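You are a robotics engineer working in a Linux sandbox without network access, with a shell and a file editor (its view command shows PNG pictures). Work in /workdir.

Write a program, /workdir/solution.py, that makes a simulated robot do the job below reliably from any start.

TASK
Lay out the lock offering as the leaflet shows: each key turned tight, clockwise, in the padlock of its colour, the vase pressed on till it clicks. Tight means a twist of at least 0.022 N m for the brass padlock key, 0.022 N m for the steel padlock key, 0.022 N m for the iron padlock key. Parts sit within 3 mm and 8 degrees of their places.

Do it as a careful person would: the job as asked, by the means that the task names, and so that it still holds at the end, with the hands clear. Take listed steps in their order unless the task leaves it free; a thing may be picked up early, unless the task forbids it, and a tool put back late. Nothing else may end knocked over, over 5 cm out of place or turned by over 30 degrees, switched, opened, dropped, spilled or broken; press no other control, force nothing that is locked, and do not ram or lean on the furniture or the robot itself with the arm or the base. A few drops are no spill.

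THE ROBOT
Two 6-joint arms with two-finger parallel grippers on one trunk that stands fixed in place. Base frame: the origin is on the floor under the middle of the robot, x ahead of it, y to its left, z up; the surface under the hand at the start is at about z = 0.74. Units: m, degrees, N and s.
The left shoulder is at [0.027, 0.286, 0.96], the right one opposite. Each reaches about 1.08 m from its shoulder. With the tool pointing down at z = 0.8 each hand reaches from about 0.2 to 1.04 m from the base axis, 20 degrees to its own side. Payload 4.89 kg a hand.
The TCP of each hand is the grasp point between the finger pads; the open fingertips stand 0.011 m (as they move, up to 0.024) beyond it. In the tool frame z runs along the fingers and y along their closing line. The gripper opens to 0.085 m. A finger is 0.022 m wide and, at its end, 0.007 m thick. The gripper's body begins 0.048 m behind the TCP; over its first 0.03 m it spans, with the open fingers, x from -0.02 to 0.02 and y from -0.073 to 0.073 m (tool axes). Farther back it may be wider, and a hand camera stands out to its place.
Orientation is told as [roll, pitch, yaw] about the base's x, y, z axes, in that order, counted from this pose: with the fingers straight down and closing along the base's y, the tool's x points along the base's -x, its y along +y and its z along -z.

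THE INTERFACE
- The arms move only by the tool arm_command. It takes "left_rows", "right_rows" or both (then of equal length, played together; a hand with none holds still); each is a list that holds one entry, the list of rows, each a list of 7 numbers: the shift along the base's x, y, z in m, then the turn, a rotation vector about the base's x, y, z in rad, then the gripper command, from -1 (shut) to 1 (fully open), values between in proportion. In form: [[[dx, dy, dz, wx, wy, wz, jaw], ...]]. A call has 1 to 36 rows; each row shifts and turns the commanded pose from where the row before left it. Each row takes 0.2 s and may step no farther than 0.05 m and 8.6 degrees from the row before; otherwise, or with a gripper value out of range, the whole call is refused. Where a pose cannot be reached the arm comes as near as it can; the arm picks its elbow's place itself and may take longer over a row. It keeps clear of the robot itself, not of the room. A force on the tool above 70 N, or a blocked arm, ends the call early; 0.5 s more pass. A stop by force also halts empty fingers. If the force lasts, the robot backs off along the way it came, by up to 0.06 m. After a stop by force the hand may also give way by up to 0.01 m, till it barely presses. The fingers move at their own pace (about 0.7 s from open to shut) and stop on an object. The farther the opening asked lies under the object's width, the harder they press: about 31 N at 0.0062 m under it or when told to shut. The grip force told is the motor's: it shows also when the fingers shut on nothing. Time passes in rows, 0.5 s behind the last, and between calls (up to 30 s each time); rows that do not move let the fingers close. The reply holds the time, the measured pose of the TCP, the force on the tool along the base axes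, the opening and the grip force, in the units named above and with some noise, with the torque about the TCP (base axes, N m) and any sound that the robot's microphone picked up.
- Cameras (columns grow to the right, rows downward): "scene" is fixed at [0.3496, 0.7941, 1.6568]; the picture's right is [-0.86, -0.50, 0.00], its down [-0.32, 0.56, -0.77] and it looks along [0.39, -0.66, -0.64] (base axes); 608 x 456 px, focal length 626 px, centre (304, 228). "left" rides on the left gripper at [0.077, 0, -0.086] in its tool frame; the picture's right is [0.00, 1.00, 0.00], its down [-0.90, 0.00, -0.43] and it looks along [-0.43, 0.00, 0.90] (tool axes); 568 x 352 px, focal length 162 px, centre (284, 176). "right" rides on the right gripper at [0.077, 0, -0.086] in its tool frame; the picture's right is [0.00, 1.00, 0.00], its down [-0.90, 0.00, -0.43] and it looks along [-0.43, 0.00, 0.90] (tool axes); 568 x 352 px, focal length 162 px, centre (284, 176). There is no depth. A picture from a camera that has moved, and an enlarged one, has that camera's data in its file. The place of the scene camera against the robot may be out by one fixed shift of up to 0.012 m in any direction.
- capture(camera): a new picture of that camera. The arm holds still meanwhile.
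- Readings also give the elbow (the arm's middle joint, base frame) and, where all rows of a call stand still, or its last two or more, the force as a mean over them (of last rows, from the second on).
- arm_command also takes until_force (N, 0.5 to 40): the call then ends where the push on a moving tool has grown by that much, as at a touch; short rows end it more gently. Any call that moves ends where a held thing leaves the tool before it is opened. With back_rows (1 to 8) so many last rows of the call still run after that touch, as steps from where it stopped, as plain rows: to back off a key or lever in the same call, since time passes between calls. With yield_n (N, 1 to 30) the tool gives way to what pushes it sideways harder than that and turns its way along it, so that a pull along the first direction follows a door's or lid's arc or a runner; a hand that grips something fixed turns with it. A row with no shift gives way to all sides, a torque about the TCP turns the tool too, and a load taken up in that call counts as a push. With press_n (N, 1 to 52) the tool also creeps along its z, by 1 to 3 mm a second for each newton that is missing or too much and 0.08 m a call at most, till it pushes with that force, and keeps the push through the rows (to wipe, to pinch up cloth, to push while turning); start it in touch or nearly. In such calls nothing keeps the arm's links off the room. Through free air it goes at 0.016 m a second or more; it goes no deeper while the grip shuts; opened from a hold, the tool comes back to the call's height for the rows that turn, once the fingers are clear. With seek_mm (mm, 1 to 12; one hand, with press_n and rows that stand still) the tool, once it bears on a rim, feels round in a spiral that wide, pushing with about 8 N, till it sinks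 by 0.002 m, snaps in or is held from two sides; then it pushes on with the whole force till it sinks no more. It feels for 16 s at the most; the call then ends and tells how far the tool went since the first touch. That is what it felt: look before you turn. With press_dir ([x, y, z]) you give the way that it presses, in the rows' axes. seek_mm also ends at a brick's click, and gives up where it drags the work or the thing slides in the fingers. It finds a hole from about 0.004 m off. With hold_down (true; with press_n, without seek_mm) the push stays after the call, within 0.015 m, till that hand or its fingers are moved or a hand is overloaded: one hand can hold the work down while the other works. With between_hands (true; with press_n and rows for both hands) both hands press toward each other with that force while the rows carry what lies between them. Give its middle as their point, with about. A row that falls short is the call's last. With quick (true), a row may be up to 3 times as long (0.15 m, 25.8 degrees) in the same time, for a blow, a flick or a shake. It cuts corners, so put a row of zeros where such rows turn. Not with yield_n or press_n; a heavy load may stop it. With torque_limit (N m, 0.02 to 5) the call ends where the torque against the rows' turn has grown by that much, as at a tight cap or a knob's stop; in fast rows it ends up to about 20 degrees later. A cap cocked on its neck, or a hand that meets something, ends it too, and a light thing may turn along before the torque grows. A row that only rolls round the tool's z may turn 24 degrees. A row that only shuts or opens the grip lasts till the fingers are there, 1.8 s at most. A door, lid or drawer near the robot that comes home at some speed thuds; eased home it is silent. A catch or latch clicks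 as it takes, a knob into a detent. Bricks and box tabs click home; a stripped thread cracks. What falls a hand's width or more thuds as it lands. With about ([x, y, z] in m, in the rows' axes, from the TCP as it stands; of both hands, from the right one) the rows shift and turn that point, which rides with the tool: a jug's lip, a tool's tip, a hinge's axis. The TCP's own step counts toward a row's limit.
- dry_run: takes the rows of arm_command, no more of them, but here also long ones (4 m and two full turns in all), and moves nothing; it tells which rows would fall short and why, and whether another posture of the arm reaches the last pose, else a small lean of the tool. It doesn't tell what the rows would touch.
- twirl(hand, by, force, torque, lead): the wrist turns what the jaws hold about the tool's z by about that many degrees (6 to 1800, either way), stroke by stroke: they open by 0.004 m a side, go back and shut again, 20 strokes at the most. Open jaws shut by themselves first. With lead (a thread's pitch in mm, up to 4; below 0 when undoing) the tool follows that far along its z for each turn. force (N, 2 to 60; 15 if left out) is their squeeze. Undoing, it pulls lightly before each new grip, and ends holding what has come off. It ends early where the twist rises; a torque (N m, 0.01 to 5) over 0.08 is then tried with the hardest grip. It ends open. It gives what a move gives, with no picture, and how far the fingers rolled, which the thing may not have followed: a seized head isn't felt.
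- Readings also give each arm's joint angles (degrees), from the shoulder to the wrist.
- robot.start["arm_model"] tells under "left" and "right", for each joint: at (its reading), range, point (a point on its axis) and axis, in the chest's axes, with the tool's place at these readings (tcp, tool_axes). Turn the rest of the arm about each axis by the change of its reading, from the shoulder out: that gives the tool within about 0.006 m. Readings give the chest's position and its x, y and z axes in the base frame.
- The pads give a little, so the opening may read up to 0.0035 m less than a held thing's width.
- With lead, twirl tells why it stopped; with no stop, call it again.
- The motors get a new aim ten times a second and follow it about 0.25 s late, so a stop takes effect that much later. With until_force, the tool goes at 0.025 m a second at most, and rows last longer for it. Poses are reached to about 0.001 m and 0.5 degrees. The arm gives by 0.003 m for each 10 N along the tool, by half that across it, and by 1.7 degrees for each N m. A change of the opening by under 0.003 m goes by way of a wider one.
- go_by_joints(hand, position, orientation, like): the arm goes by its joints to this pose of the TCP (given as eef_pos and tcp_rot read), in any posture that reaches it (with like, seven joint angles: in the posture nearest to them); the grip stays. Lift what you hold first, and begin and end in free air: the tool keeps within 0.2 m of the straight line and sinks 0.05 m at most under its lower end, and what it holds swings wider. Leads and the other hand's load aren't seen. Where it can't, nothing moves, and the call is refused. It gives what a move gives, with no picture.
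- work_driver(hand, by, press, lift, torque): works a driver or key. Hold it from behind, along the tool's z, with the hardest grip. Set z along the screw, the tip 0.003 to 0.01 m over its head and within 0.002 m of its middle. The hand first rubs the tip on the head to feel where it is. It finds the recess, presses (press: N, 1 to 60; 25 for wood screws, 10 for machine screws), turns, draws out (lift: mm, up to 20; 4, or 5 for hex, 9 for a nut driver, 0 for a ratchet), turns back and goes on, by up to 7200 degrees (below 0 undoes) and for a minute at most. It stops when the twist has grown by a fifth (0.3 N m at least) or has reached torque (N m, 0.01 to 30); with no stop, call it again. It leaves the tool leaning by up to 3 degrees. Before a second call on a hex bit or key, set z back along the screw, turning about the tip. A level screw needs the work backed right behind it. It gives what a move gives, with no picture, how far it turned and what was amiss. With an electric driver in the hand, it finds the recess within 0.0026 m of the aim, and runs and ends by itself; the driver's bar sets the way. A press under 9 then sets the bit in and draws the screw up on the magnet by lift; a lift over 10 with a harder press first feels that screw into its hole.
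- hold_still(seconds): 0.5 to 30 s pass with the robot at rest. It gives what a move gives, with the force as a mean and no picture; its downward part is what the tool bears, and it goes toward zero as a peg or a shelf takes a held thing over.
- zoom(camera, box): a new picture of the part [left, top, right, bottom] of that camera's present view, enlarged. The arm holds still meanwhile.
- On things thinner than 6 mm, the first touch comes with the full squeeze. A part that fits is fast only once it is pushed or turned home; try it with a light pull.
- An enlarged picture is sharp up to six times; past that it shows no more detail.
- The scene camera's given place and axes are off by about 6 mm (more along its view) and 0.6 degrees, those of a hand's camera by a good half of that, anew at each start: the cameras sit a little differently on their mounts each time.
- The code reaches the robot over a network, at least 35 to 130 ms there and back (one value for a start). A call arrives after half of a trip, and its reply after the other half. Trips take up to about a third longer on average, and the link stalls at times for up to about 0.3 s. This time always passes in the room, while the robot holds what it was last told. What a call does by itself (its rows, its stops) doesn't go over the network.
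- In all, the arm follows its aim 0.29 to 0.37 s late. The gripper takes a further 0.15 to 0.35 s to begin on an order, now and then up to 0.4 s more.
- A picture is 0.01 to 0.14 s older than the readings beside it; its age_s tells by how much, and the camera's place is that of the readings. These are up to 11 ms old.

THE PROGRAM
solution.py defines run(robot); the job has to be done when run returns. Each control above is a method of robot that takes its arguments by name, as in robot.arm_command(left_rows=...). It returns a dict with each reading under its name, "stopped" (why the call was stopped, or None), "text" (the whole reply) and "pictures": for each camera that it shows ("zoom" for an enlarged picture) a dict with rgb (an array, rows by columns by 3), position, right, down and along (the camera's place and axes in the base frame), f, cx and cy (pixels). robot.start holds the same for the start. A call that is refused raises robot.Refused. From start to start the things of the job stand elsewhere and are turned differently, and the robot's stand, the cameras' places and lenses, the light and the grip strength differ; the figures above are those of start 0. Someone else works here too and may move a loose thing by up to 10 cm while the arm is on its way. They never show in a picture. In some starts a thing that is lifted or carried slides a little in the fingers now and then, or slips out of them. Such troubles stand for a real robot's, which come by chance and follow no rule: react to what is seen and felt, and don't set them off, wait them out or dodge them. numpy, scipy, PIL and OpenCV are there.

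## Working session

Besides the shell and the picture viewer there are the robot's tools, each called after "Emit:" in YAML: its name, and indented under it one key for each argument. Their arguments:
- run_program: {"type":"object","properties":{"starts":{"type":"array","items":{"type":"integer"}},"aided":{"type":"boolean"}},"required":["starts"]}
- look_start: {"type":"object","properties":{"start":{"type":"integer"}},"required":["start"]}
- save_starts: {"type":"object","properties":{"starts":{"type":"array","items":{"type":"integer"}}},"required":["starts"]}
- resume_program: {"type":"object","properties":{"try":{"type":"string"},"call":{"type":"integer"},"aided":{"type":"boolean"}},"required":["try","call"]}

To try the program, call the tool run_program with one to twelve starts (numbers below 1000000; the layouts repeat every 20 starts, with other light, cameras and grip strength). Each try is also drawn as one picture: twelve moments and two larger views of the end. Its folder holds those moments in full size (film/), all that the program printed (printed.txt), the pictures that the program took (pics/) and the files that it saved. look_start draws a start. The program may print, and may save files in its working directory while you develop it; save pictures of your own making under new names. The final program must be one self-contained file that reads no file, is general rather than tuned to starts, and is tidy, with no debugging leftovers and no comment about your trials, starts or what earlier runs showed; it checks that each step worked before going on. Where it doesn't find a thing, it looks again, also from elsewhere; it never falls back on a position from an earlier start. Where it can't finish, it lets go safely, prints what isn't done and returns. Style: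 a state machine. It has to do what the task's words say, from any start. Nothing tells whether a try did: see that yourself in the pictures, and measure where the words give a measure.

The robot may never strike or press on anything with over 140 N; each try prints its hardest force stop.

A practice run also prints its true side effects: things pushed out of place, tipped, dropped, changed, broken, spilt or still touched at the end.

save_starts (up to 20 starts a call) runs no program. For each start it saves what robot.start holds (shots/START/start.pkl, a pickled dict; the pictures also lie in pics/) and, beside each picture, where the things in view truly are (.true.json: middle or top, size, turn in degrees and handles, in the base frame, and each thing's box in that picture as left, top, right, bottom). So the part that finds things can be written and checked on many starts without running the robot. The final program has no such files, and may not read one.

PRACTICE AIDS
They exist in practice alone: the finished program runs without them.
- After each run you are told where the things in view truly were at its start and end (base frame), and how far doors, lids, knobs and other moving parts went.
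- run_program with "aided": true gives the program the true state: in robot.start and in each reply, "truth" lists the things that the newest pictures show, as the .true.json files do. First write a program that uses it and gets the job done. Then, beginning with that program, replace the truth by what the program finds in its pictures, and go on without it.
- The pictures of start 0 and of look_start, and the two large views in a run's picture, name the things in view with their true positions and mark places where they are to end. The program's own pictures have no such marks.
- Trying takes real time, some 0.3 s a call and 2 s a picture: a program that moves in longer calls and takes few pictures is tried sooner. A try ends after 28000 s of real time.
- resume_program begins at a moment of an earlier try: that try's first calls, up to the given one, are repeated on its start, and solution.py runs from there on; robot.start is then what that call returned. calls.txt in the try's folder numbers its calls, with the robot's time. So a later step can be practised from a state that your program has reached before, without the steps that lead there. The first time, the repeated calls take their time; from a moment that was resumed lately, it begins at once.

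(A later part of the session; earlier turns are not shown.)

```bash
cd /workdir; sed -n 1,360p src/g_job.py
```

```text
# --------------------------------------------------------------------------- the job

STEPS = [(PADLOCK, METALS), (KEY, METALS), (CUP, FILLS), (VASE, ('',)), (ROSE, ('',))]
STILL_THERE = 0.36      # the share of its edges that shows a body where it was expected
MOST_SETBACKS, MOST_SEARCHES, MOST_STEPS = 6, 3, 400
KEY_TRAVEL = 180.0      # degrees from where a key goes in to its stop
KEY_TWIST = 0.06        # newton metres that show a key to be at its stop, well over the 0.022 asked
PUSHES = {PADLOCK: 4, KEY: 6, CUP: 4, VASE: 15, ROSE: 6}      # newtons that a part is seated with
# How far a seated part may seem to be off: sideways, upward, tilted and turned.
SEATED = {PADLOCK: (2.6, 2.2, 5, 20), KEY: (6, 2.2, 20, 180), CUP: (2.6, 2.2, 5, 180),
          VASE: (2.6, 2.2, 5, 180), ROSE: (6, 4.2, 20, 180)}
# Sets of views, each as the hand's yaw from its arm's heading, its lean, and the camera's distance.
TWO_SIDES, OTHER_SIDES = [(-45, 0, 185), (45, 10, 185)], [(-115, 15, 200), (0, 25, 200), (115, 15, 200)]


class State(Enum):
    SURVEY = auto()
    CALIBRATE = auto()
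    SEARCH = auto()
    CHOOSE = auto()
    PREPARE = auto()
    PICK = auto()
    BRING = auto()
    PUT = auto()
    VERIFY = auto()
    TIGHTEN = auto()
    STRAIGHTEN = auto()
    DRAG = auto()
    RECOVER = auto()
    REVIEW = auto()
    FINISH = auto()
    DONE = auto()


class Setback(Exception):
    """A step did not go as planned."""


def parking(side):
    return shift(450, SIDES[side] * 520, 1030) @ DOWN


def within_reach(side, pose):
    """The pose, drawn back toward the robot as far as the arm needs."""
    while reserve(side, pose) < 8 and pose[0, 3] > 400:
        pose = shift(-10) @ pose
    return pose


class Job:
    """The state machine; each state is the method of its name and returns the next state."""

    def __init__(self, robot):
        self.robot, self.world = robot, World()
        self.arms = {side: Arm(robot, side) for side in SIDES}
        self.arm = self.arms['left']
        self.part = self.plan = None
        self.grasp = None           # the tool's pose in the frame of the part that it holds
        self.wide_views, self.calibrated = [], False
        self.tiles = []             # points still to look at for a part that is missing
        self.doubted = []           # bodies to look at again before going on
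        self.setbacks, self.searches, self.reviews = Counter(), Counter(), 0

    def run(self):
        state = State.SURVEY
        for step in itertools.count():
            if step == MOST_STEPS:
                state = State.FINISH
            try:
                state = getattr(self, state.name.lower())()
            except (Setback, self.robot.Refused) as trouble:
                name = self.part.name if self.part else 'the search'
                print(f'{name}, {state.name.lower()}: {trouble}')
                self.setbacks[name] += 1
                hopeless = self.setbacks[name] > MOST_SETBACKS + 3
                state = State.DONE if state is State.FINISH else State.FINISH if hopeless else State.RECOVER
            if state is State.DONE:
                return self.report()

    def report(self):
        undone = [f'{colour} {shape.name}'.strip() for shape, colours in STEPS for colour in colours
                  if not self.is_done(self.world.find(shape, colour))]
        print('Not done: ' + ', '.join(undone) if undone else 'The lock offering is laid out.')

    @staticmethod
    def is_done(part):
        return bool(part and part.base and (part.fast or part.shape not in (KEY, VASE)))

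    # ----- moving

    @property
    def load(self):
        """The held part in the tool's frame."""
        return None if self.grasp is None else Body(self.part.shape, inverse(self.grasp))

    @property
    def idle(self):
        return next(arm for arm in self.arms.values() if arm is not self.arm)

    def send_idle(self, target):
        """Move the idle arm, if there is a way; tells whether it is at the target."""
        if gap_between(self.idle.pose, target) > 20:
            self.idle.opening = FULL_OPENING
            self.idle.follow(route(self.world, self.idle, target, FULL_OPENING) or [])
        return gap_between(self.idle.pose, target) < 20

    def park_idle(self):
        if not self.send_idle(parking(self.idle.side)):
            raise Setback('the idle arm is in the way')

    def follow(self, poses, **options):
        """Move the working arm; tells whether a stop that was asked for came."""
        stopped = self.arm.follow(poses, **options)
        if self.load:
            self.world.move(self.part, self.arm.pose @ self.load.pose)
            if self.arm.width < max(1.5, 0.7 * self.plan.hold.width):
                self.grasp = None
                raise Setback('it slipped out of the fingers')
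        if stopped and not options:
            raise Setback(f'the arm stopped ({stopped})')
        return bool(stopped)

    def move(self, pose, step=25.0, **options):
        return self.follow(straight_way(self.arm.side, self.arm.pose, pose, step), **options)

    def settle(self, pose):
        """Go to a pose nearby and trim what the move leaves over."""
        for _ in range(5):
            if (gap_between(self.arm.pose, pose) < 0.45
                    and np.linalg.norm(rotation_between(self.arm.pose, pose)) < 0.6):
                break
            self.move(pose, 12)

    def try_travel(self, target, opening=FULL_OPENING):
        """Go over everything to a target, if there is a way."""
        if gap_between(self.arm.pose, target) > 80:
            self.park_idle()
        if not self.load:
            self.arm.opening = opening
        way = route(self.world, self.arm, target, self.arm.width if self.load else opening,
                    self.load, [self.part, *self.world.riders(self.part)] if self.load else [])
        if way:
            self.follow(way)
            if gap_between(self.arm.pose, target) > 12:
                raise Setback('the arm fell short')
        return bool(way)

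    def travel(self, target, opening=FULL_OPENING):
        if not self.try_travel(target, opening):
            raise Setback('there is no clear way')

    def rise(self):
        """Straight up, gently at first, till the hand and its load are over the loose parts."""
        start = self.arm.pose
        low = lowest(self.arm.side, start[None], self.arm.width, self.load)[0]
        height = self.world.ground(start[:3, 3]) + HOVER - low if self.world.dish else 0
        if height > 5:
            height = max(height, HOVER - 15)
            self.follow([shift(z=z) @ start for z in (2, 5, 10, 16, 24, 36, (36 + height) / 2, height)])

    def let_go(self):
        self.grasp = None
        self.arm.grip(max(self.plan.hold.opening, self.arm.width + 6))
        self.rise()

    # ----- looking

    def arm_for(self, point):
        """The working arm if it reaches a point with ease, else the nearer one."""
        distance = {side: np.linalg.norm((point - SHOULDER * [1, sign, 1])[:2]) for side, sign in SIDES.items()}
        return self.arm.side if distance[self.arm.side] < 860 else min(distance, key=distance.get)

    def inspect(self, point, span, but=(), wishes=TWO_SIDES, side=None):
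        """Close views of a point from several sides."""
        self.arm = self.arms[side or self.arm_for(point)]
        views = []
        for *wish, distance in wishes:
            poses = (pose for farther in (0, 70, 160) for pose in viewpoints(
                self.world, self.arm.side, point, distance + farther, wish, views, but)[:4])
            if any(self.try_travel(pose) for pose in poses):
                views.append(self.arm.look(point, span))
        if not views:
            raise Setback('there is no place to look from')
        return views

    def track(self, body, views, spread=LEVEL, tolerances=COARSE):
        """Refit a body near its last pose; tells whether it is still there."""
        others = self.world.bodies(body)
        fitted = fit(body, views, spread, others, tolerances)
        there = support(fitted, views, others) > STILL_THERE
        if there:
            self.world.move(body, fitted.pose)
        return there

    def look_across(self, point):
        """The idle hand's view of a point under the working hand, in a list that may be empty."""
        side = self.idle.side
        pose = within_reach(side, shift(point[0] - 40, point[1] + SIDES[side] * 360, self.world.table + 270) @ DOWN)
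        if not self.send_idle(pose):
            return []
        view = self.idle.look(point, 90)
        view.screens.append(Body(hand_shape(round(self.arm.width)), self.arm.pose))
        return [view]

    def track_load(self, view, doubtful=False):
        """Find how the part lies in the fingers now. The idle hand looks too if it seems to have slid,
        and always at the rose, whose round head can swivel any way between the pads."""
        part, axes, others = self.part, view.tool[:3, :3], self.world.bodies(self.part)
        swivels = part.shape is ROSE
        expected = Body(part.shape, self.arm.pose @ self.load.pose)
        views = [view]
        body = fit(expected, views, (1.0, 0.4, 1.0, 1.5, 4, 1.5), others, axes=axes)
        if swivels or doubtful or support(body, views, others) < 0.6:
            pinch, angles = carry(expected.pose, self.plan.hold.height * Z), range(-24, 25, 6)
            guesses = [Body(part.shape, shift(z=-drop) @ turn_about(pinch, axes @ (x, y, 0)) @ expected.pose)
                       for drop, x, y in itertools.product((0, 4, 8), angles if swivels else (0,), angles)]
            slid = self.best_slide(body, guesses, views, axes)
            if swivels or doubtful or slid is not body:
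                views += self.look_across(expected.middle)
                body = fit(expected, views, (1.0, 0.4, 1.0, 1.5, 4, 1.5), others, axes=axes)
                body = self.best_slide(body, guesses, views, axes)
        if support(body, views, others) > 0.3:
            part.pose, self.grasp = body.pose, inverse(body.pose) @ self.arm.pose

    def best_slide(self, body, guesses, views, axes):
        """The best fit from the guesses if it is clearly better than the body, else the body."""
        others = self.world.bodies(self.part)
        guesses = sorted(guesses, key=lambda guess: -merit(guess, views, others, 1.0))[:6]
        slid, _ = best_fit(guesses, views, (2, 1, 2, 5, 8, 3), others, tolerances=COARSE, axes=axes)
        margin = 0.05 * evidence(body, views, others)[1]
        return slid if merit(slid, views, others) > merit(body, views, others) + margin else body

    def identify(self, views, point, shapes, reach, but=()):
        """The body that the views show near a point, or None; in doubt, more views are added."""
        body, score = recognise(self.world, views, point, shapes, reach, but)
        if GLIMPSED < score < SURE:
            views += self.inspect(body.middle, 100, but, OTHER_SIDES)
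            body, score = recognise(self.world, views, body.middle, shapes, 25, but)
        return body if score > SEEN else None

    def look_wide(self, centre, offsets):
        """A wide view with each hand from each offset ahead of a centre."""
        views = []
        for side in sorted(SIDES, key=lambda side: side != self.arm.side):
            self.arm = self.arms[side]
            for ahead, aside, height in offsets:
                pose = shift(centre[0] + ahead, centre[1] + SIDES[side] * aside, TABLE_LEVEL + height) @ DOWN
                if self.try_travel(within_reach(side, pose)):
                    views.append(self.arm.capture())
        return views

    # ----- finding things

    def survey(self):
        """Find the board, the leaflet and the dish, and take wide views of the table."""
        world = self.world
        round_ = self.searches['table'] % 3
        self.searches['table'] += 1
        if not world.board:
            world.board = find_board(self.look_wide((610 + 90 * round_, 0), [(0, 200, 310)]), world.table)
        if not world.board:
            raise Setback('the board is not in sight')
        offsets = [[(-125, 230, 310), (140, 230, 310)], [(-220, 120, 230), (10, 330, 230), (200, 330, 290)],
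                   [(-230, 330, 280), (-30, 100, 290), (190, 130, 320)]][round_]
        views = self.wide_views = self.look_wide(world.board.pose[:3, 3], offsets)
        world.board.pose = (find_board(views, world.table) or world.board).pose
        world.leaflet = find_leaflet(views, world.board)
        world.wall = Body(WALL, shift(world.board.pose[0, 3] + WALL_BEHIND_BOARD, 0, world.table))
        self.locate_dish()
        return State.SEARCH if self.calibrated else State.CALIBRATE

    def locate_dish(self):
        world = self.world
        if self.calibrated and self.track(world.dish, self.inspect(world.dish.middle, 190, world.bodies())):
            return
        near = np.r_[(world.dish or world.board).pose[:2, 3], world.table + BOARD_HEIGHT]
        view = min(self.wide_views, key=lambda view: np.linalg.norm(view.project(near) - view.size * (0.5, 0.3)))
        dish, score = find_dish(view, near, 140)
        if score < 0.3 - 0.01 * len(world.riders(world.dish)):
            raise Setback('the dish is not in sight')
        if not world.dish:
            world.dish = dish
        elif world.riders(world.dish):
            world.move(world.dish, min((dish.pose @ turn(Z, third) for third in (0, 120, 240)),
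                                       key=lambda pose: abs(wrap(yaw_of(pose) - yaw_of(world.dish.pose)))))
        else:
            world.dish.pose = dish.pose

    def calibrate(self):
        """Find how each camera sits on its hand, from views of the empty dish."""
        world = self.world
        wishes = [(0, -20, 330), (-100, 0, 200), (0, 20, 165), (100, 0, 200), (40, 20, 380)]
        for side in sorted(SIDES, key=lambda side: side != self.arm.side):
            views = self.inspect(world.dish.pose[:3, 3] + DISH_FLOOR * Z, 190, [world.dish], wishes, side)
            dish = world.dish
            for tolerances in ((5, 3.5, 2.5, 1.6), COARSE):
                dish = fit(dish, views, STANDING, (), tolerances, calibrate=True)
            if support(dish, views) < 0.45:
                self.arm.mount_error = IDENTITY
                raise Setback('the dish does not fit its pictures')
            world.dish.pose = dish_turn(dish, views[0]).pose
        world.board = fit(world.board, self.wide_views, LEVEL, world.bodies(world.board), (3, 2, 1))
        world.leaflet = fit(world.leaflet, self.wide_views, LEVEL, (), (3, 2))
        self.calibrated = True
        return State.SEARCH

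    def missing(self):
        return [shape for shape, colours in STEPS if len(self.world.all_of(shape)) < len(colours)]

    def add(self, body, views):
        part = Part(body.shape, body.pose)
        part.note_colour(views, self.world.bodies())
        self.world.parts.append(part)

    def search_rack(self):
        world = self.world
        slots = [Body(KEY, world.board.pose @ slot) for slot in RACK_SLOTS]
        views = self.inspect(slots[1].middle, 140, [world.board])
        self.track(world.board, views)
        for slot in RACK_SLOTS:
            key = Body(KEY, world.board.pose @ slot)
            if all(gap_between(key.pose, other.pose) > 20 for other in world.all_of(KEY)):
                key = fit(key, views, (8, 8, 0.3, 2, 2, 8), world.bodies(), COARSE)
                if support(key, views, world.bodies()) > 0.45:
                    self.add(key, views)

    def search(self):
        """Look closely at each spot that nothing known explains, then over the table tile by tile,
        till all parts are found."""
        world = self.world
        if KEY in self.missing():
            self.search_rack()
        self.tiles = self.tiles or tiles_round(world, world.dish.middle)
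        tried = []
        while self.missing() and self.tiles and len(tried) < 30:
            candidates = [(score - np.linalg.norm(point - self.arm.pose[:3, 3]) / 3000, point)
                          for view in self.wide_views for score, point in spots(world, view)
                          if all(np.linalg.norm((point - other)[:2]) > 22 for other in tried)]
            point = max(candidates, key=lambda candidate: candidate[0])[1] if candidates else self.tiles.pop(0)
            views = self.inspect(point, 125 if candidates else 150)
            body = self.identify(views, point, self.missing(), 32 if candidates else 45)
            tried.append(body.middle if body else point)
            if body:
                self.add(body, views)
        return State.CHOOSE

    def verify(self):
        """Look for the part round its last place, twice if need be; if it is gone, search anew."""
        world, part = self.world, self.part
        point = np.r_[part.middle[:2], min(part.middle[2], world.ground(part.middle) + 35)]
        for wishes in (TWO_SIDES, OTHER_SIDES):
            views = self.inspect(point, 150, [part, *world.riders(part)], wishes)
            if world.dish_distance(point) < DISH_FLOOR_RADIUS and not self.track(world.dish, views):
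                continue
            body = self.refind(part, views, point)
            if body:
                world.move(part, body.pose)
                part.note_colour(views, world.bodies(part))
                return self.judge()
        print(f'{part.name}: not where it was')
```

```bash
cd /workdir; sed -n 360,700p src/g_job.py
```

```text
        print(f'{part.name}: not where it was')
        world.remove(part)
        self.tiles = tiles_round(world, point)
        return State.SURVEY

    def refind(self, part, views, point):
        """The part as the views show it: at its last pose if that fits well, else anywhere near."""
        world, place = self.world, self.home(part)
        if place and place.base.shape is PADLOCK and self.near(part, place):
            self.track(place.base, views)
        others = world.bodies(part)
        turns = (IDENTITY, turn(Z, 180)) if part.shape is PADLOCK else (IDENTITY,)
        body, score = best_fit([Body(part.shape, part.pose @ other) for other in turns],
                               views, RESTING, others, tolerances=COARSE)
        if self.is_seated(part, body.pose) and score > (0.45 if part.shape is KEY else 0.5):
            return body
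        if credit(body, views, others) < SURE:
            other = self.identify(views, point, [part.shape], 45, [part])
            body = fit(body, views, RESTING, others)
            if other and merit(other, views, others) > merit(body, views, others):
                return other
            if credit(body, views, others) < (GLIMPSED if self.is_seated(part, body.pose) else SEEN):
                return other
        return body if self.is_seated(part, body.pose) else settled(world, body, views, others)

    # ----- deciding

    def home(self, part):
        """The part's place in the offering; None while what it goes on is not there."""
        world = self.world
        if part.shape is KEY:
            place = Place(shift(z=PADLOCK_HEIGHT - KEY_DEPTH), world.find(PADLOCK, part.colour), KEY_DEPTH)
        elif part.shape is ROSE:
            place = Place(shift(z=ROSE_SEAT), world.find(VASE), 23)
        elif part.shape is VASE:
            return Place(shift(z=VASE_SEAT), world.dish, 9.5)
        else:
            return Place(seat_frame(part.colour), world.dish, 7) if part.colour else None
        return place if self.is_done(place.base) else None

    def choose(self):
        """Take up the first thing in the leaflet's order that is not done."""
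        world = self.world
        self.part = None
        while self.doubted:
            body = self.doubted.pop()
            if body in world.parts:
                self.part = body
                return State.VERIFY
            if body in (world.dish, world.board):
                return State.SURVEY
        for shape, colours in STEPS:
            if shape in self.missing() and self.searches[shape.name] < MOST_SEARCHES:
                self.searches[shape.name] += 1
                return State.SURVEY
            world.name_colours(shape, colours)
            waiting = [part for part in world.all_of(shape) if not self.is_done(part)
                       and self.home(part) and self.setbacks[part.name] < MOST_SETBACKS]
            if waiting:
                self.part = min(waiting, key=lambda part: (not part.base, self.setbacks[part.name] // 2))
                if not self.part.base and self.is_seated(self.part, self.part.pose):
                    return State.VERIFY
                return State.TIGHTEN if shape is KEY and self.part.base else State.PREPARE
        return State.REVIEW

    def misfit(self, part, pose):
        """How far the part at a pose is from its place: sideways, upward, tilted and turned."""
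        offset = inverse(self.home(part).pose) @ pose
        turned = wrap(yaw_of(offset), 360 / part.shape.symmetry) if part.shape.symmetry < 24 else 0.0
        mark = {ROSE: ROSE_HEAD * Z, KEY: BOW_HEIGHT * Z}.get(part.shape, part.shape.middle)
        miss = carry(offset, mark) - mark
        return np.linalg.norm(miss[:2]), miss[2], tilt_of(offset), turned

    def is_seated(self, part, pose):
        return bool(self.home(part)) and np.all(np.abs(self.misfit(part, pose)) < SEATED[part.shape])

    @staticmethod
    def near(body, place):
        return np.linalg.norm((body.middle - carry(place.pose, body.shape.middle))[:2]) < 6

    def judge(self):
        """Decide from the part's measured pose whether it is seated, and what it needs next."""
        part, place = self.part, self.home(self.part)
        if not self.is_seated(part, part.pose):
            part.base, part.turned, part.fast = None, 0.0, False
            return State.CHOOSE
        aside, above, tilt, turned = self.misfit(part, part.pose)
        part.base = place.base
        if part.shape in (KEY, ROSE):
            part.pose = place.pose @ turn(Z, yaw_of(inverse(place.pose) @ part.pose))
        print(f'{part.name}: {aside:.1f} mm off, {above:.1f} mm up, tilted {tilt:.1f}, turned {turned:.1f}')
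        if part.shape is KEY:
            part.turned += wrap(-turned - part.turned, 180)
            part.fast &= part.turned > KEY_TRAVEL - 8
            if part.fast:
                self.part = part.base
                return self.judge()
        if part.shape is PADLOCK and (abs(turned) > 3 or aside > 1.9) and self.setbacks['turning ' + part.name] < 3:
            self.setbacks['turning ' + part.name] += 1
            return State.STRAIGHTEN
        return State.CHOOSE

    def prepare(self):
        """Plan the way to the part's place, or first to a rest from which that can be reached."""
        world, part = self.world, self.part
        direct = plan_transfer(world, part, [self.home(part)]) if part.shades or part.shape is not CUP else None
        tipped = tilt_of(part.pose) > 45 and part.shape is not ROSE
        awkward = not direct or (tipped or direct.hold.cost > SPARE_COST) and self.setbacks[part.name] < 4
        self.plan = (plan_rest(world, part) if awkward else None) or direct or plan_drag(world, part)
        if not self.plan:
            raise Setback('no grasp on it is clear')
        if self.plan is not direct:
            self.setbacks[part.name] += 0.5
        return State.DRAG if self.plan.hold is FINGERTIP else State.PICK

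    # ----- handling

    def reach_for(self, out):
        """Come over the part, look at it once more, and go to the planned grasp by way of out."""
        part, plan = self.part, self.plan
        planned = part.pose @ plan.grasp
        self.arm = self.arms[plan.side]
        self.travel(shift(*out + HOVER * Z) @ planned, plan.hold.opening)
        marker = part.base if part.shape is KEY and part.base else part
        if not self.track(marker, [self.arm.look(marker.middle, 85)]) and not out.any():
            raise Setback('it is not where it was')
        tool = part.pose @ plan.grasp
        if gap_between(tool, planned) > 5:
            raise Setback('it has moved')
        part.failed_grasps.append(tool)
        for offset in [out + 30 * Z, out, 1.5 * Z] if out.any() else [30 * Z]:
            if self.move(shift(*offset) @ tool, 6, until_force=6):
                raise Setback('something is in the way')
        self.settle(shift(*offset) @ tool)
        sink = 2.5 * plan.hold.flat
        if self.move(shift(z=-sink) @ tool, 3.5, until_force=4) and (self.arm.pose - tool)[2, 3] > sink - 0.5:
            raise Setback('the fingers met something')
        self.settle(shift(z=(self.arm.pose - tool)[2, 3] + 0.7) @ tool if sink else tool)

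    def take_hold(self):
        self.reach_for(way_out(self.world, self.part))
        self.arm.grip(0)
        if not max(1.5, self.plan.hold.width - 4.2) < self.arm.width < self.plan.hold.width + 3:
            raise Setback(f'the fingers closed to {self.arm.width:.1f} mm')
        self.part.failed_grasps.pop()

    def pick(self):
        part = self.part
        self.take_hold()
        self.grasp = inverse(part.pose) @ self.arm.pose
        part.base, part.fast = None, False
        out = way_out(self.world, part)
        if out.any():
            self.move(shift(*out) @ self.arm.pose, 4)
        self.rise()
        return State.BRING

    def drag(self):
        """Draw the part out of its corner under a fingertip."""
        part, step = self.part, (self.plan.place.pose - self.part.pose)[:3, 3]
        self.reach_for(step)
        self.move(shift(z=-8) @ self.arm.pose, 1, until_force=3)
        way = straight_way(self.arm.side, self.arm.pose, shift(*step) @ self.arm.pose, 2)
        self.follow(way, press_n=4, press_dir=[0, 0, -1])
        self.world.move(part, shift(*step) @ part.pose)
        self.rise()
        return State.VERIFY

    def bring(self):
        """Carry the part over its place, and look at both."""
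        place = self.plan.place
        for _ in range(3):
            plan = plan_release(self.world, self.part, self.plan, self.grasp, [place])
            if not plan:
                raise Setback('it cannot be put there as it lies in the fingers')
            self.grasp = plan.grasp
            self.travel(shift(z=HOVER) @ place.pose @ self.grasp)
            self.track_load(self.arm.look(self.part.middle, 80))
            span = 90 if place.base in self.world.parts else 170
            if place.base and not self.track(place.base, [self.arm.look(place.pose[:3, 3], span)]):
                self.doubted.append(place.base)
                raise Setback(f'the {place.base.shape.name} is not where it was')
            if gap_between(self.arm.pose, shift(z=HOVER) @ place.pose @ self.grasp) < 6:
                break
        return State.PUT

    def lower(self, attempt):
        """Line the part up just over its place and let it down; tells how far above it stays."""
        part, place = self.part, self.plan.place
        over = shift(z=place.entry + 4)
        if self.move(over @ place.pose @ self.grasp, 6, until_force=5):
            return np.inf
        view = self.arm.look((part.middle + place.pose[:3, 3]) / 2, 95)
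        self.track_load(view, doubtful=attempt > 0)
        if np.linalg.norm(rotation_between(part.pose, place.pose)) > 5 and not np.isfinite(
                grasp_costs(self.world, self.arm.side, part, place.pose, self.grasp[None], self.plan.hold)):
            raise Setback('it has swivelled in the fingers')
        if place.base:
            self.track(place.base, [view], (0.3, 0.3, 0.1, 0.1, 0.1, 0.5), FINE)
        seat = place.pose @ self.grasp
        self.settle(over @ seat)
        push = PUSHES[part.shape] if place.base else 3
        self.move(shift(z=-push / 3 - 1) @ seat, 1.5, until_force=push)
        if attempt > 1 and place.entry and (self.arm.pose - seat)[2, 3] > 2:
            self.follow([], rest=4, press_n=max(push, 6), seek_mm=4, press_dir=[0, 0, -1])
        return (self.arm.pose - seat)[2, 3]

    def put(self):
        part, place = self.part, self.plan.place
        pressing = part.shape is VASE and place.base is self.world.dish
        self.arm.sounds.clear()
        for attempt in range(4):
            above = self.lower(attempt)
            clicked = any('snap' in sound or 'click' in sound for sound in self.arm.sounds)
            if clicked if pressing else above < (0.38 * place.entry or 8):
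                break
            self.follow([shift(z=z) @ self.arm.pose for z in (2, 5, 9)])
        else:
            raise Setback(f'it stays {above:.1f} mm above its place')
        part.fast = pressing
        self.let_go()
        self.world.move(part, place.pose)
        return State.VERIFY

    def tighten(self):
        """One stroke of the key, clockwise; near the end in small steps, till the twist is there."""
        key = self.part
        self.plan = plan_stroke(self.world, key, max(30.0, KEY_TRAVEL + 18 - key.turned), self.arm.side)
        if not self.plan:
            raise Setback('no grasp on it is clear')
        self.take_hold()
        self.move(shift(z=-1.2) @ self.arm.pose, 0.6, until_force=3)
        start, swing = self.arm.pose, self.plan.swing
        axle = carry(start @ inverse(self.plan.grasp), (0, 0, BOW_HEIGHT))

        def swung():
            return swing / 2 + wrap(-yaw_of(self.arm.pose @ inverse(start)) - swing / 2)

        free = float(np.clip(KEY_TRAVEL - 10 - key.turned, 0, swing))
        angles = np.r_[np.arange(free, 0, -5.0)[::-1], np.arange(free + 0.8, swing, 0.8)]
        self.follow([turn_about(axle, Z, -angle) @ start for angle in angles], rest=0, torque_limit=0.08)
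        twist = self.arm.twist(axle)
        for _ in range(40):
            if twist > KEY_TWIST or swung() > swing - 1:
                break
            self.follow([turn_about(axle, Z, -0.5) @ self.arm.pose])
            twist = self.arm.twist(axle)
        key.pose = turn_about(axle, Z, -swung()) @ key.pose
        key.turned, key.fast = key.turned + swung(), twist > KEY_TWIST
        print(f'{key.name}: turned by {swung():.0f} degrees, to a twist of {twist:.3f} N m')
        self.setbacks[key.name] += 0.5
        self.let_go()
        return State.VERIFY

    def straighten(self):
        """Set a padlock that its key has dragged round back in line with its seat."""
        part, place = self.part, self.home(self.part)
        self.plan = plan_transfer(self.world, part, [place])
        if not self.plan:
            return State.CHOOSE
        self.take_hold()
        start, end = self.arm.pose, place.pose @ inverse(part.pose) @ self.arm.pose
        self.follow(straight_way(self.arm.side, start, shift(z=0.5) @ end, 0.5, 1.5))
        self.world.move(part, place.pose)
        self.let_go()
        return State.VERIFY

    def recover(self):
        """After a setback: put down what is held, get clear, and look again."""
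        world, part = self.world, self.part
        if self.load:
            self.rise()
            spots = free_spots(world, part)
            upright = [place for spot in spots for place in upright_places(world, part, spot)]
            lying = [place for spot in spots for place in lying_places(part.shape, spot)]
            plan = (plan_release(world, part, self.plan, self.grasp, upright)
                    or plan_release(world, part, self.plan, self.grasp, lying))
            if plan and self.setbacks[part.name] <= MOST_SETBACKS + 1:
                self.plan = plan
                return State.BRING
        self.get_clear()
        if part and 3 <= self.setbacks[part.name] < 4:
            self.doubted += [other for other in world.parts
                             if other is not part and not other.fast and gap_between(other.pose, part.pose) < 110]
        return State.VERIFY if part else State.SURVEY

    def get_clear(self):
        """Set down what is held where the hand is, open the fingers and rise."""
        if self.load:
            self.move(shift(z=self.world.table - self.arm.pose[2, 3]) @ self.arm.pose, 3, until_force=3)
        if self.arm.opening == 0:
            self.let_go()
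        self.rise()

    # ----- ending

    def review(self):
        """Look over the whole dish, and go back to whatever does not seem to be in its place."""
        world = self.world
        self.reviews += 1
        if self.reviews > 3:
            return State.FINISH
        views = self.inspect(world.dish.pose[:3, 3] + 40 * Z, 190, world.bodies(),
                             [(-70, 5, 200), (0, -10, 200), (70, 5, 200)])
        if not self.track(world.dish, views):
            return State.SURVEY
        for part in world.riders(world.dish):
            if part.fast:
                continue
            seen = fit(part, views, STANDING, world.bodies(part), COARSE)
            turned = part.shape.symmetry < 24 and abs(yaw_of(seen.pose @ inverse(part.pose))) > 4
            moved = gap_between(seen.pose, part.pose) > (5 if part.shape is ROSE else 2)
            if turned or moved or support(seen, views, world.bodies(part)) < STILL_THERE:
                self.doubted.append(part)
        return State.CHOOSE if self.doubted else State.FINISH

    def finish(self):
        self.get_clear()
        self.park_idle()
        self.travel(parking(self.arm.side))
        return State.DONE


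def run(robot):
    Job(robot).run()
```

```bash
cd /workdir; cat src/e_world.py
```

```text
# --------------------------------------------------------------------------- the scene

GLIMPSED, SEEN, SURE = 0.13, 0.29, 0.46     # degrees of credit that a body earns from pictures


@dataclass(eq=False)
class Part(Body):
    """A loose part: the shades seen on it and the colour they stand for, the body that it has
    been seated on, how far it has been turned there, whether it is fast, and the tool poses
    from which the fingers did not get it."""
    shades: list = field(default_factory=list)
    failed_grasps: list = field(default_factory=list)
    colour: str = ''
    base: Body = None
    turned: float = 0.0
    fast: bool = False

    @property
    def name(self):
        return f'{self.colour} {self.shape.name}'.strip()

    def note_colour(self, views, others):
        if self.shape.patch is None or (self.shape is CUP and tilt_of(self.pose) > 40):
            return
        points = carry(self.pose, self.shape.patch)
        for view in views:
            shown = points[view.shows(points, [self, *others])]
            if len(shown) >= 6:
                self.shades.append(np.median(view.colours(shown), axis=0))


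class World:
    """What the robot knows of the table."""

    def __init__(self):
        self.table = TABLE_LEVEL
        self.board = self.dish = self.leaflet = self.wall = None
        self.parts = []

    def bodies(self, *but):
        fixed = [body for body in (self.board, self.dish, self.leaflet, self.wall) if body]
        return [body for body in fixed + self.parts if body not in but]

    def all_of(self, shape):
        return [part for part in self.parts if part.shape is shape]

    def find(self, shape, colour=''):
        return next((part for part in self.all_of(shape) if part.colour == colour), None)

    def riders(self, body):
        """The parts seated on a body, and those seated on them."""
        seated = [part for part in self.parts if body and part.base is body]
        return seated + [rider for part in seated for rider in self.riders(part)]

    def move(self, body, pose):
        for rider in self.riders(body):
            rider.pose = pose @ inverse(body.pose) @ rider.pose
        body.pose = pose

    def remove(self, part):
        gone = [part, *self.riders(part)]
        self.parts = [other for other in self.parts if other not in gone]

    def name_colours(self, shape, colours):
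        """Share out the colours that no seated part has, by the shades seen."""
        parts = [part for part in self.all_of(shape) if not part.base]
        free = [c for c in colours if not any(p.base and p.colour == c for p in self.all_of(shape))]
        costs = [[np.median([colour_cost(colour, shade) for shade in part.shades] or [0])
                  for colour in free] for part in parts]
        for row, column in zip(*linear_sum_assignment(np.reshape(costs, (len(parts), len(free))))):
            parts[row].colour = free[column]

    def board_inset(self, point):
        """How far inside the board's edge a point lies."""
        return np.min(BOARD_HALF - np.abs(carry(inverse(self.board.pose), point)[..., :2]), axis=-1)

    def dish_distance(self, point):
        return np.linalg.norm((point - self.dish.pose[:3, 3])[..., :2], axis=-1)

    def ground(self, points, dish_radius=DISH_RADIUS - 4):
        """The height of the dish, the rack, the board or the table under points."""
        radius = self.dish_distance(points)
        in_dish = self.dish.pose[2, 3] + DISH_FLOOR + (radius - DISH_FLOOR_RADIUS).clip(0)
        rack, on_board = BOARD.solids[1], carry(inverse(self.board.pose), points)[..., :2]
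        over_rack = np.all((on_board > rack.low[:2]) & (on_board < rack.high[:2]), axis=-1)
        level = np.where(over_rack, rack.high[2], BOARD_HEIGHT * (self.board_inset(points) > 0))
        return np.where(radius < dish_radius, in_dish, self.table + level)

    def gap_under(self, body):
        """How far a body hangs over the ground; one beside the dish may reach in under its rim."""
        skin, beside = body.skin, self.dish_distance(body.middle) > DISH_RADIUS - 12
        return np.min(skin[:, 2] - self.ground(skin, 0 if beside else DISH_RADIUS - 4))

    def on_table(self, point):
        return np.all(np.abs(carry(inverse(self.board.pose), point)[..., :2]) < (365, 560), axis=-1)


def blue_patch(view, level):
    """Points round the largest patch of blue felt in a view."""
    red, green, blue = np.moveaxis(cv2.GaussianBlur(view.rgb, (0, 0), 1.0), -1, 0)
    mask = ((blue > 1.25 * red + 6) & (blue > 1.08 * green)).astype(np.uint8)
    outlines, _ = cv2.findContours(cv2.morphologyEx(mask, cv2.MORPH_OPEN, np.ones((3, 3))),
                                   cv2.RETR_EXTERNAL, cv2.CHAIN_APPROX_NONE)
    patches = [view.on_level(outline[:, 0], level)[:, :2].astype(np.float32) for outline in outlines]
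    patches = [patch for patch in patches if np.ptp(patch, axis=0).max() < 700 and patch[:, 0].min() > 250]
    return max(patches, key=cv2.contourArea, default=np.zeros((0, 2), np.float32))


def find_board(views, table):
    points = np.vstack([blue_patch(view, table + BOARD_HEIGHT) for view in views])
    if len(points) < 50:
        return None
    middle, sides, angle = cv2.minAreaRect(points)
    angle += 90 * (sides[0] > sides[1])
    guesses = [Body(BOARD, shift(*middle, table) @ turn(Z, angle + flip)) for flip in (0, 180)]
    board, score = best_fit(guesses, views, LEVEL, tolerances=(10, 6, 3, 2, 1))
    return board if score > 0.33 else None


def find_leaflet(views, board):
    """The place where paper lies within the leaflet's lower edges and the table beyond them."""
    across, up = np.linspace(-195, 195, 9), np.linspace(10, 70, 3)
    sheet = LEAFLET.solids[0].frame
    inner = carry(sheet, [(0, y, 7) for y in across] + [(0, s * 202, z) for s in (-1, 1) for z in up])
    outer = np.array([(-9, y, 0) for y in across] + [(0, s * 222, 0) for s in (-1, 1) for _ in up], float)
    poses = np.array([shift(x, y) @ board.pose @ turn(Z, angle - 180 * round(yaw_of(board.pose) / 180))
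                      for x in range(100, 300, 7) for y in range(-200, 201, 10)
                      for angle in range(-9, 10, 3)])
    scores = np.zeros(len(poses))
    for view in views:
        paper = (view.rgb.min(axis=-1) / (view.rgb.max(axis=-1) + 15)).astype(np.float32)
        paper[view.cover([(view.tool, solid) for solid in view.screens[0].shape.solids], 2)] = np.nan
        paper[[0, -1]], paper[:, [0, -1]] = np.nan, np.nan
        a, b = (sample(paper, view.project(np.einsum('nij,mj->nmi', poses[:, :3, :3], points)
                                           + poses[:, None, :3, 3])) for points in (inner, outer))
        scores += np.nansum(a - b, axis=1)
    return fit(Body(LEAFLET, poses[np.argmax(scores)]), views, LEVEL, tolerances=(6, 3, 2))


def dish_turn(dish, view, others=()):
    """Of the dish's three like turns, the one in which its discs have their colours."""
    def agreement(pose):
        points = np.array([(pose @ seat_frame(colour))[:3, 3] for colour in SEATS])
        shown = view.shows(points, others)
        return -sum(colour_cost(colour, shade)
                    for colour, shade, seen in zip(SEATS, view.colours(points), shown) if seen)
    return Body(DISH, max((dish.pose @ turn(Z, third) for third in (0, 120, 240)), key=agreement))


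def find_dish(view, near, reach):
    rough = Body(DISH, shift(*near))
    for step, reach, cell in ((15, reach, 3.0), (4, 15, 1.5)):
        turned = [Body(DISH, rough.pose @ turn(Z, angle)) for angle in range(0, 120, step)]
        _, rough = max(scan([view], turned, reach, cell), key=lambda entry: entry[0])
    dish, score = best_fit([rough], [view], (30, 30, 5, 0.1, 0.1, 30), tolerances=COARSE)
    dish = dish_turn(dish, view)
    return Body(DISH, shift(*dish.pose[:2, 3], near[2]) @ turn(Z, yaw_of(dish.pose))), score


def colour_cost(colour, shade):
    """How badly a seen colour goes with a name."""
    red, green, blue = np.asarray(shade, float) + 4
    if colour in FILLS:
        return abs(green / red - {'kumkum': 0.28, 'turmeric': 0.58, 'rice': 0.79}[colour]) / 0.14
    yellow = (green - blue) / (green + blue)
    if colour == 'brass':
        return max(0.0, 0.42 - yellow) / 0.12
    light = np.log(green / 100)
    return max(0.0, yellow - 0.12) / 0.12 + max(0.0, 0.4 + (light if colour == 'iron' else -light)) / 0.3


def settled(world, body, views, others):
    """The body standing or lying on a level, if the views agree with that as well;
    otherwise it is set on the ground if it is all but there."""
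    shape, pose = body.shape, body.pose
    if shape.symmetry > 2 and tilt_of(pose) > 14:
        pose = pose @ turn(Z, np.degrees(np.arctan2(-pose[2, 0], pose[2, 1])))
    ups = np.vstack([Z, shape.lying[2, :3] @ shape.like_turns[:, :3, :3]]) @ pose[:3, :3].T
    up = ups[np.argmax(ups[:, 2])]
    level = Body(shape, turn_about(body.middle, unit(np.cross(up, Z)), angle_between(up, Z)) @ pose)
    if angle_between(up, Z) < 14 and abs(world.gap_under(level)) < 3:
        level = fit(Body(shape, shift(z=-world.gap_under(level)) @ level.pose), views, STANDING, others)
        if support(level, views, others, 0.6) > support(body, views, others, 0.6) - 0.12:
            return level
    gap = world.gap_under(body)
    return Body(shape, shift(z=-gap if abs(gap) < 2.5 else 0) @ pose)


def leanings(most):
    """Turns that point z in all directions up to a tilt, about 15 degrees apart."""
    return [turn(Z, heading) @ turn(X, tilt) for tilt in range(0, most + 1, 15)
            for heading in np.linspace(0, 360, max(1, round(24 * np.sin(np.radians(tilt)))), endpoint=False)]


def completed(shape, piece, views, others):
    """The whole padlock or key, from its round body or bow: which way the rest of it points,
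    and which face of a padlock has the keyhole."""
    if shape is piece.shape:
        return piece
    flip = turn_about(piece.shape.middle, X, 180)
    facing = (views[0].eye + views[-1].eye - 2 * piece.middle) @ piece.pose[:3, 2] > 0
    frame = inverse(BOW_FRAME) if shape is KEY else IDENTITY if facing else flip
    guesses = [Body(shape, piece.pose @ turn(Z, angle) @ frame) for angle in range(0, 360, 10)]
    guesses.sort(key=lambda guess: -merit(guess, views, others, 0.9))
    body, _ = best_fit(guesses[:3], views, RESTING, others, tolerances=ROUGH)
    if shape is PADLOCK and support(Body(KEYHOLE, body.pose), views, others, 0.5) < 0.35:
        return fit(Body(PADLOCK, body.pose @ flip), views, RESTING, others)
    return body


def bulk_of(body):
    """Of a key the bow, else the whole body."""
    return Body(BOW, body.pose @ BOW_FRAME) if body.shape is KEY else body


def plausible(world, body, views, others):
    """Whether the body rests on something, lies in nothing, and is pink only if a rose."""
    def gap(points):
        return min(points[:, 2].min() - world.table, *(other.distance(points).min() for other in others))

    bulk = bulk_of(body) if tilt_of(body.pose) < 20 else body
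    if gap(body.skin) > 6 or gap(np.vstack([bulk.skin, bulk.middle])) < -3.5 or world.gap_under(bulk) < -12:
        return False
    solid = max(body.shape.solids, key=lambda solid: np.prod(solid.high - solid.low))
    pink = np.hstack([view.picture(rose_tints)[view.cover([(body.pose, solid)], 0), 0] > 30 for view in views])
    return len(pink) > 0 and (pink.mean() > 0.5) == (body.shape is ROSE)


def likely_poses(world, views, point, shape, reach, others):
    """The few unlike poses near a point in which a round shape agrees best with the views."""
    grounds = world.ground(point + ring(reach, 0, 20))
    found = []
    for level in np.arange(grounds.min() + 9, grounds.max() + 46, 16):
        bodies = [Body(shape, shift(*point[:2], level) @ leaning @ shift(*-shape.middle))
                  for leaning in leanings(90 if shape in ROUND_PIECES.values() else 180)]
        found += scan(views, bodies, reach, 1.25, others, (-6, -2, 2, 6))
    unlike = []
    for _, body in sorted(found, key=lambda entry: -entry[0]):
        if len(unlike) < 10 and all(np.linalg.norm(body.middle - other.middle) > 6 or angle_between(
                body.pose[:3, 2], other.pose[:3, 2]) > 20 for other in unlike):
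            unlike.append(body)
    return unlike


def recognise(world, views, point, shapes, reach=25, but=()):
    """The body, among the shapes, that best explains the views near a point, and its credit."""
    others = world.bodies(*but)
    found = [(None, 0.0)]
    for shape in shapes:
        guesses = likely_poses(world, views, point, ROUND_PIECES.get(shape, shape), reach, others)
        fits = [fit(guess, views, RESTING, others, ROUGH) for guess in guesses]
        fits.sort(key=lambda body: -merit(body, views, others))
        bodies = [completed(shape, body, views, others) for body in fits[:3]]
        found += [(body, credit(body, views, others)) for body in bodies if plausible(world, body, views, others)]
        if max(score for _, score in found) > SURE:
            break
    body, score = max(found, key=lambda entry: entry[1])
    return (settled(world, body, views, others), score) if body else (None, score)


def tiles_round(world, centre):
    """Points that cover the table round a centre, also under the dish's rim: first those
    about the dish, then from near to far."""
    steps = 70.0 * np.arange(-5, 6)
    points = np.array([(centre[0] + x, centre[1] + y, 0) for x in steps for y in steps])
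    points[:, 2] = world.ground(points) + 12
    points = np.vstack([points, carry(world.dish.pose, ring(DISH_RADIUS - 4, 5, 60)[:-1])])
    points = points[world.on_table(points) & (world.leaflet.distance(points) > 15) & (points[:, 0] < 960)]
    about_dish = world.dish_distance(points) < DISH_RADIUS + 15
    return list(points[np.argsort(np.linalg.norm((points - centre)[:, :2], axis=1) - 100 * about_dish)])


def spots(world, view, threshold=0.1):
    """Points on the table where the view shows round edges that no known thing explains."""
    felt = BOARD.solids[0]
    size = view.pixel_size(view.on_level(view.size / 2, world.table))
    known = [(body.pose, solid) for body in [*view.screens, *world.bodies()]
             for solid in body.shape.solids if solid is not felt]
    board = [(world.board.pose, felt)]
    hidden = view.cover(known, int(3 / size) + 2)
    hidden |= view.cover(board, 3) & cv2.dilate(1 - view.cover(board, 0).astype(np.uint8),
                                                np.ones((3, 3)), iterations=int(6 / size) + 2).astype(bool)
    field = view.field()
    tensor = field[..., :3] / field[..., 3:] ** 2
    energy = tensor[..., :1] + tensor[..., 2:]
    tensor = tensor / (energy + 0.035 ** 2 * size) * ~hidden[..., None]
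    uu, uv, vv = np.moveaxis(cv2.GaussianBlur(tensor, (0, 0), 13 / size), -1, 0)
    roundness = (uu + vv) / 2 - np.hypot((uu - vv) / 2, uv)
    window = np.ones((2 * int(18 / size) + 1,) * 2)
    rows, columns = np.nonzero((roundness >= cv2.dilate(roundness, window)) & (roundness > threshold))
    points = view.on_level(np.c_[columns, rows], world.table + 20)
    return [(score, point) for score, point in zip(roundness[rows, columns], points) if world.on_table(point)]
```

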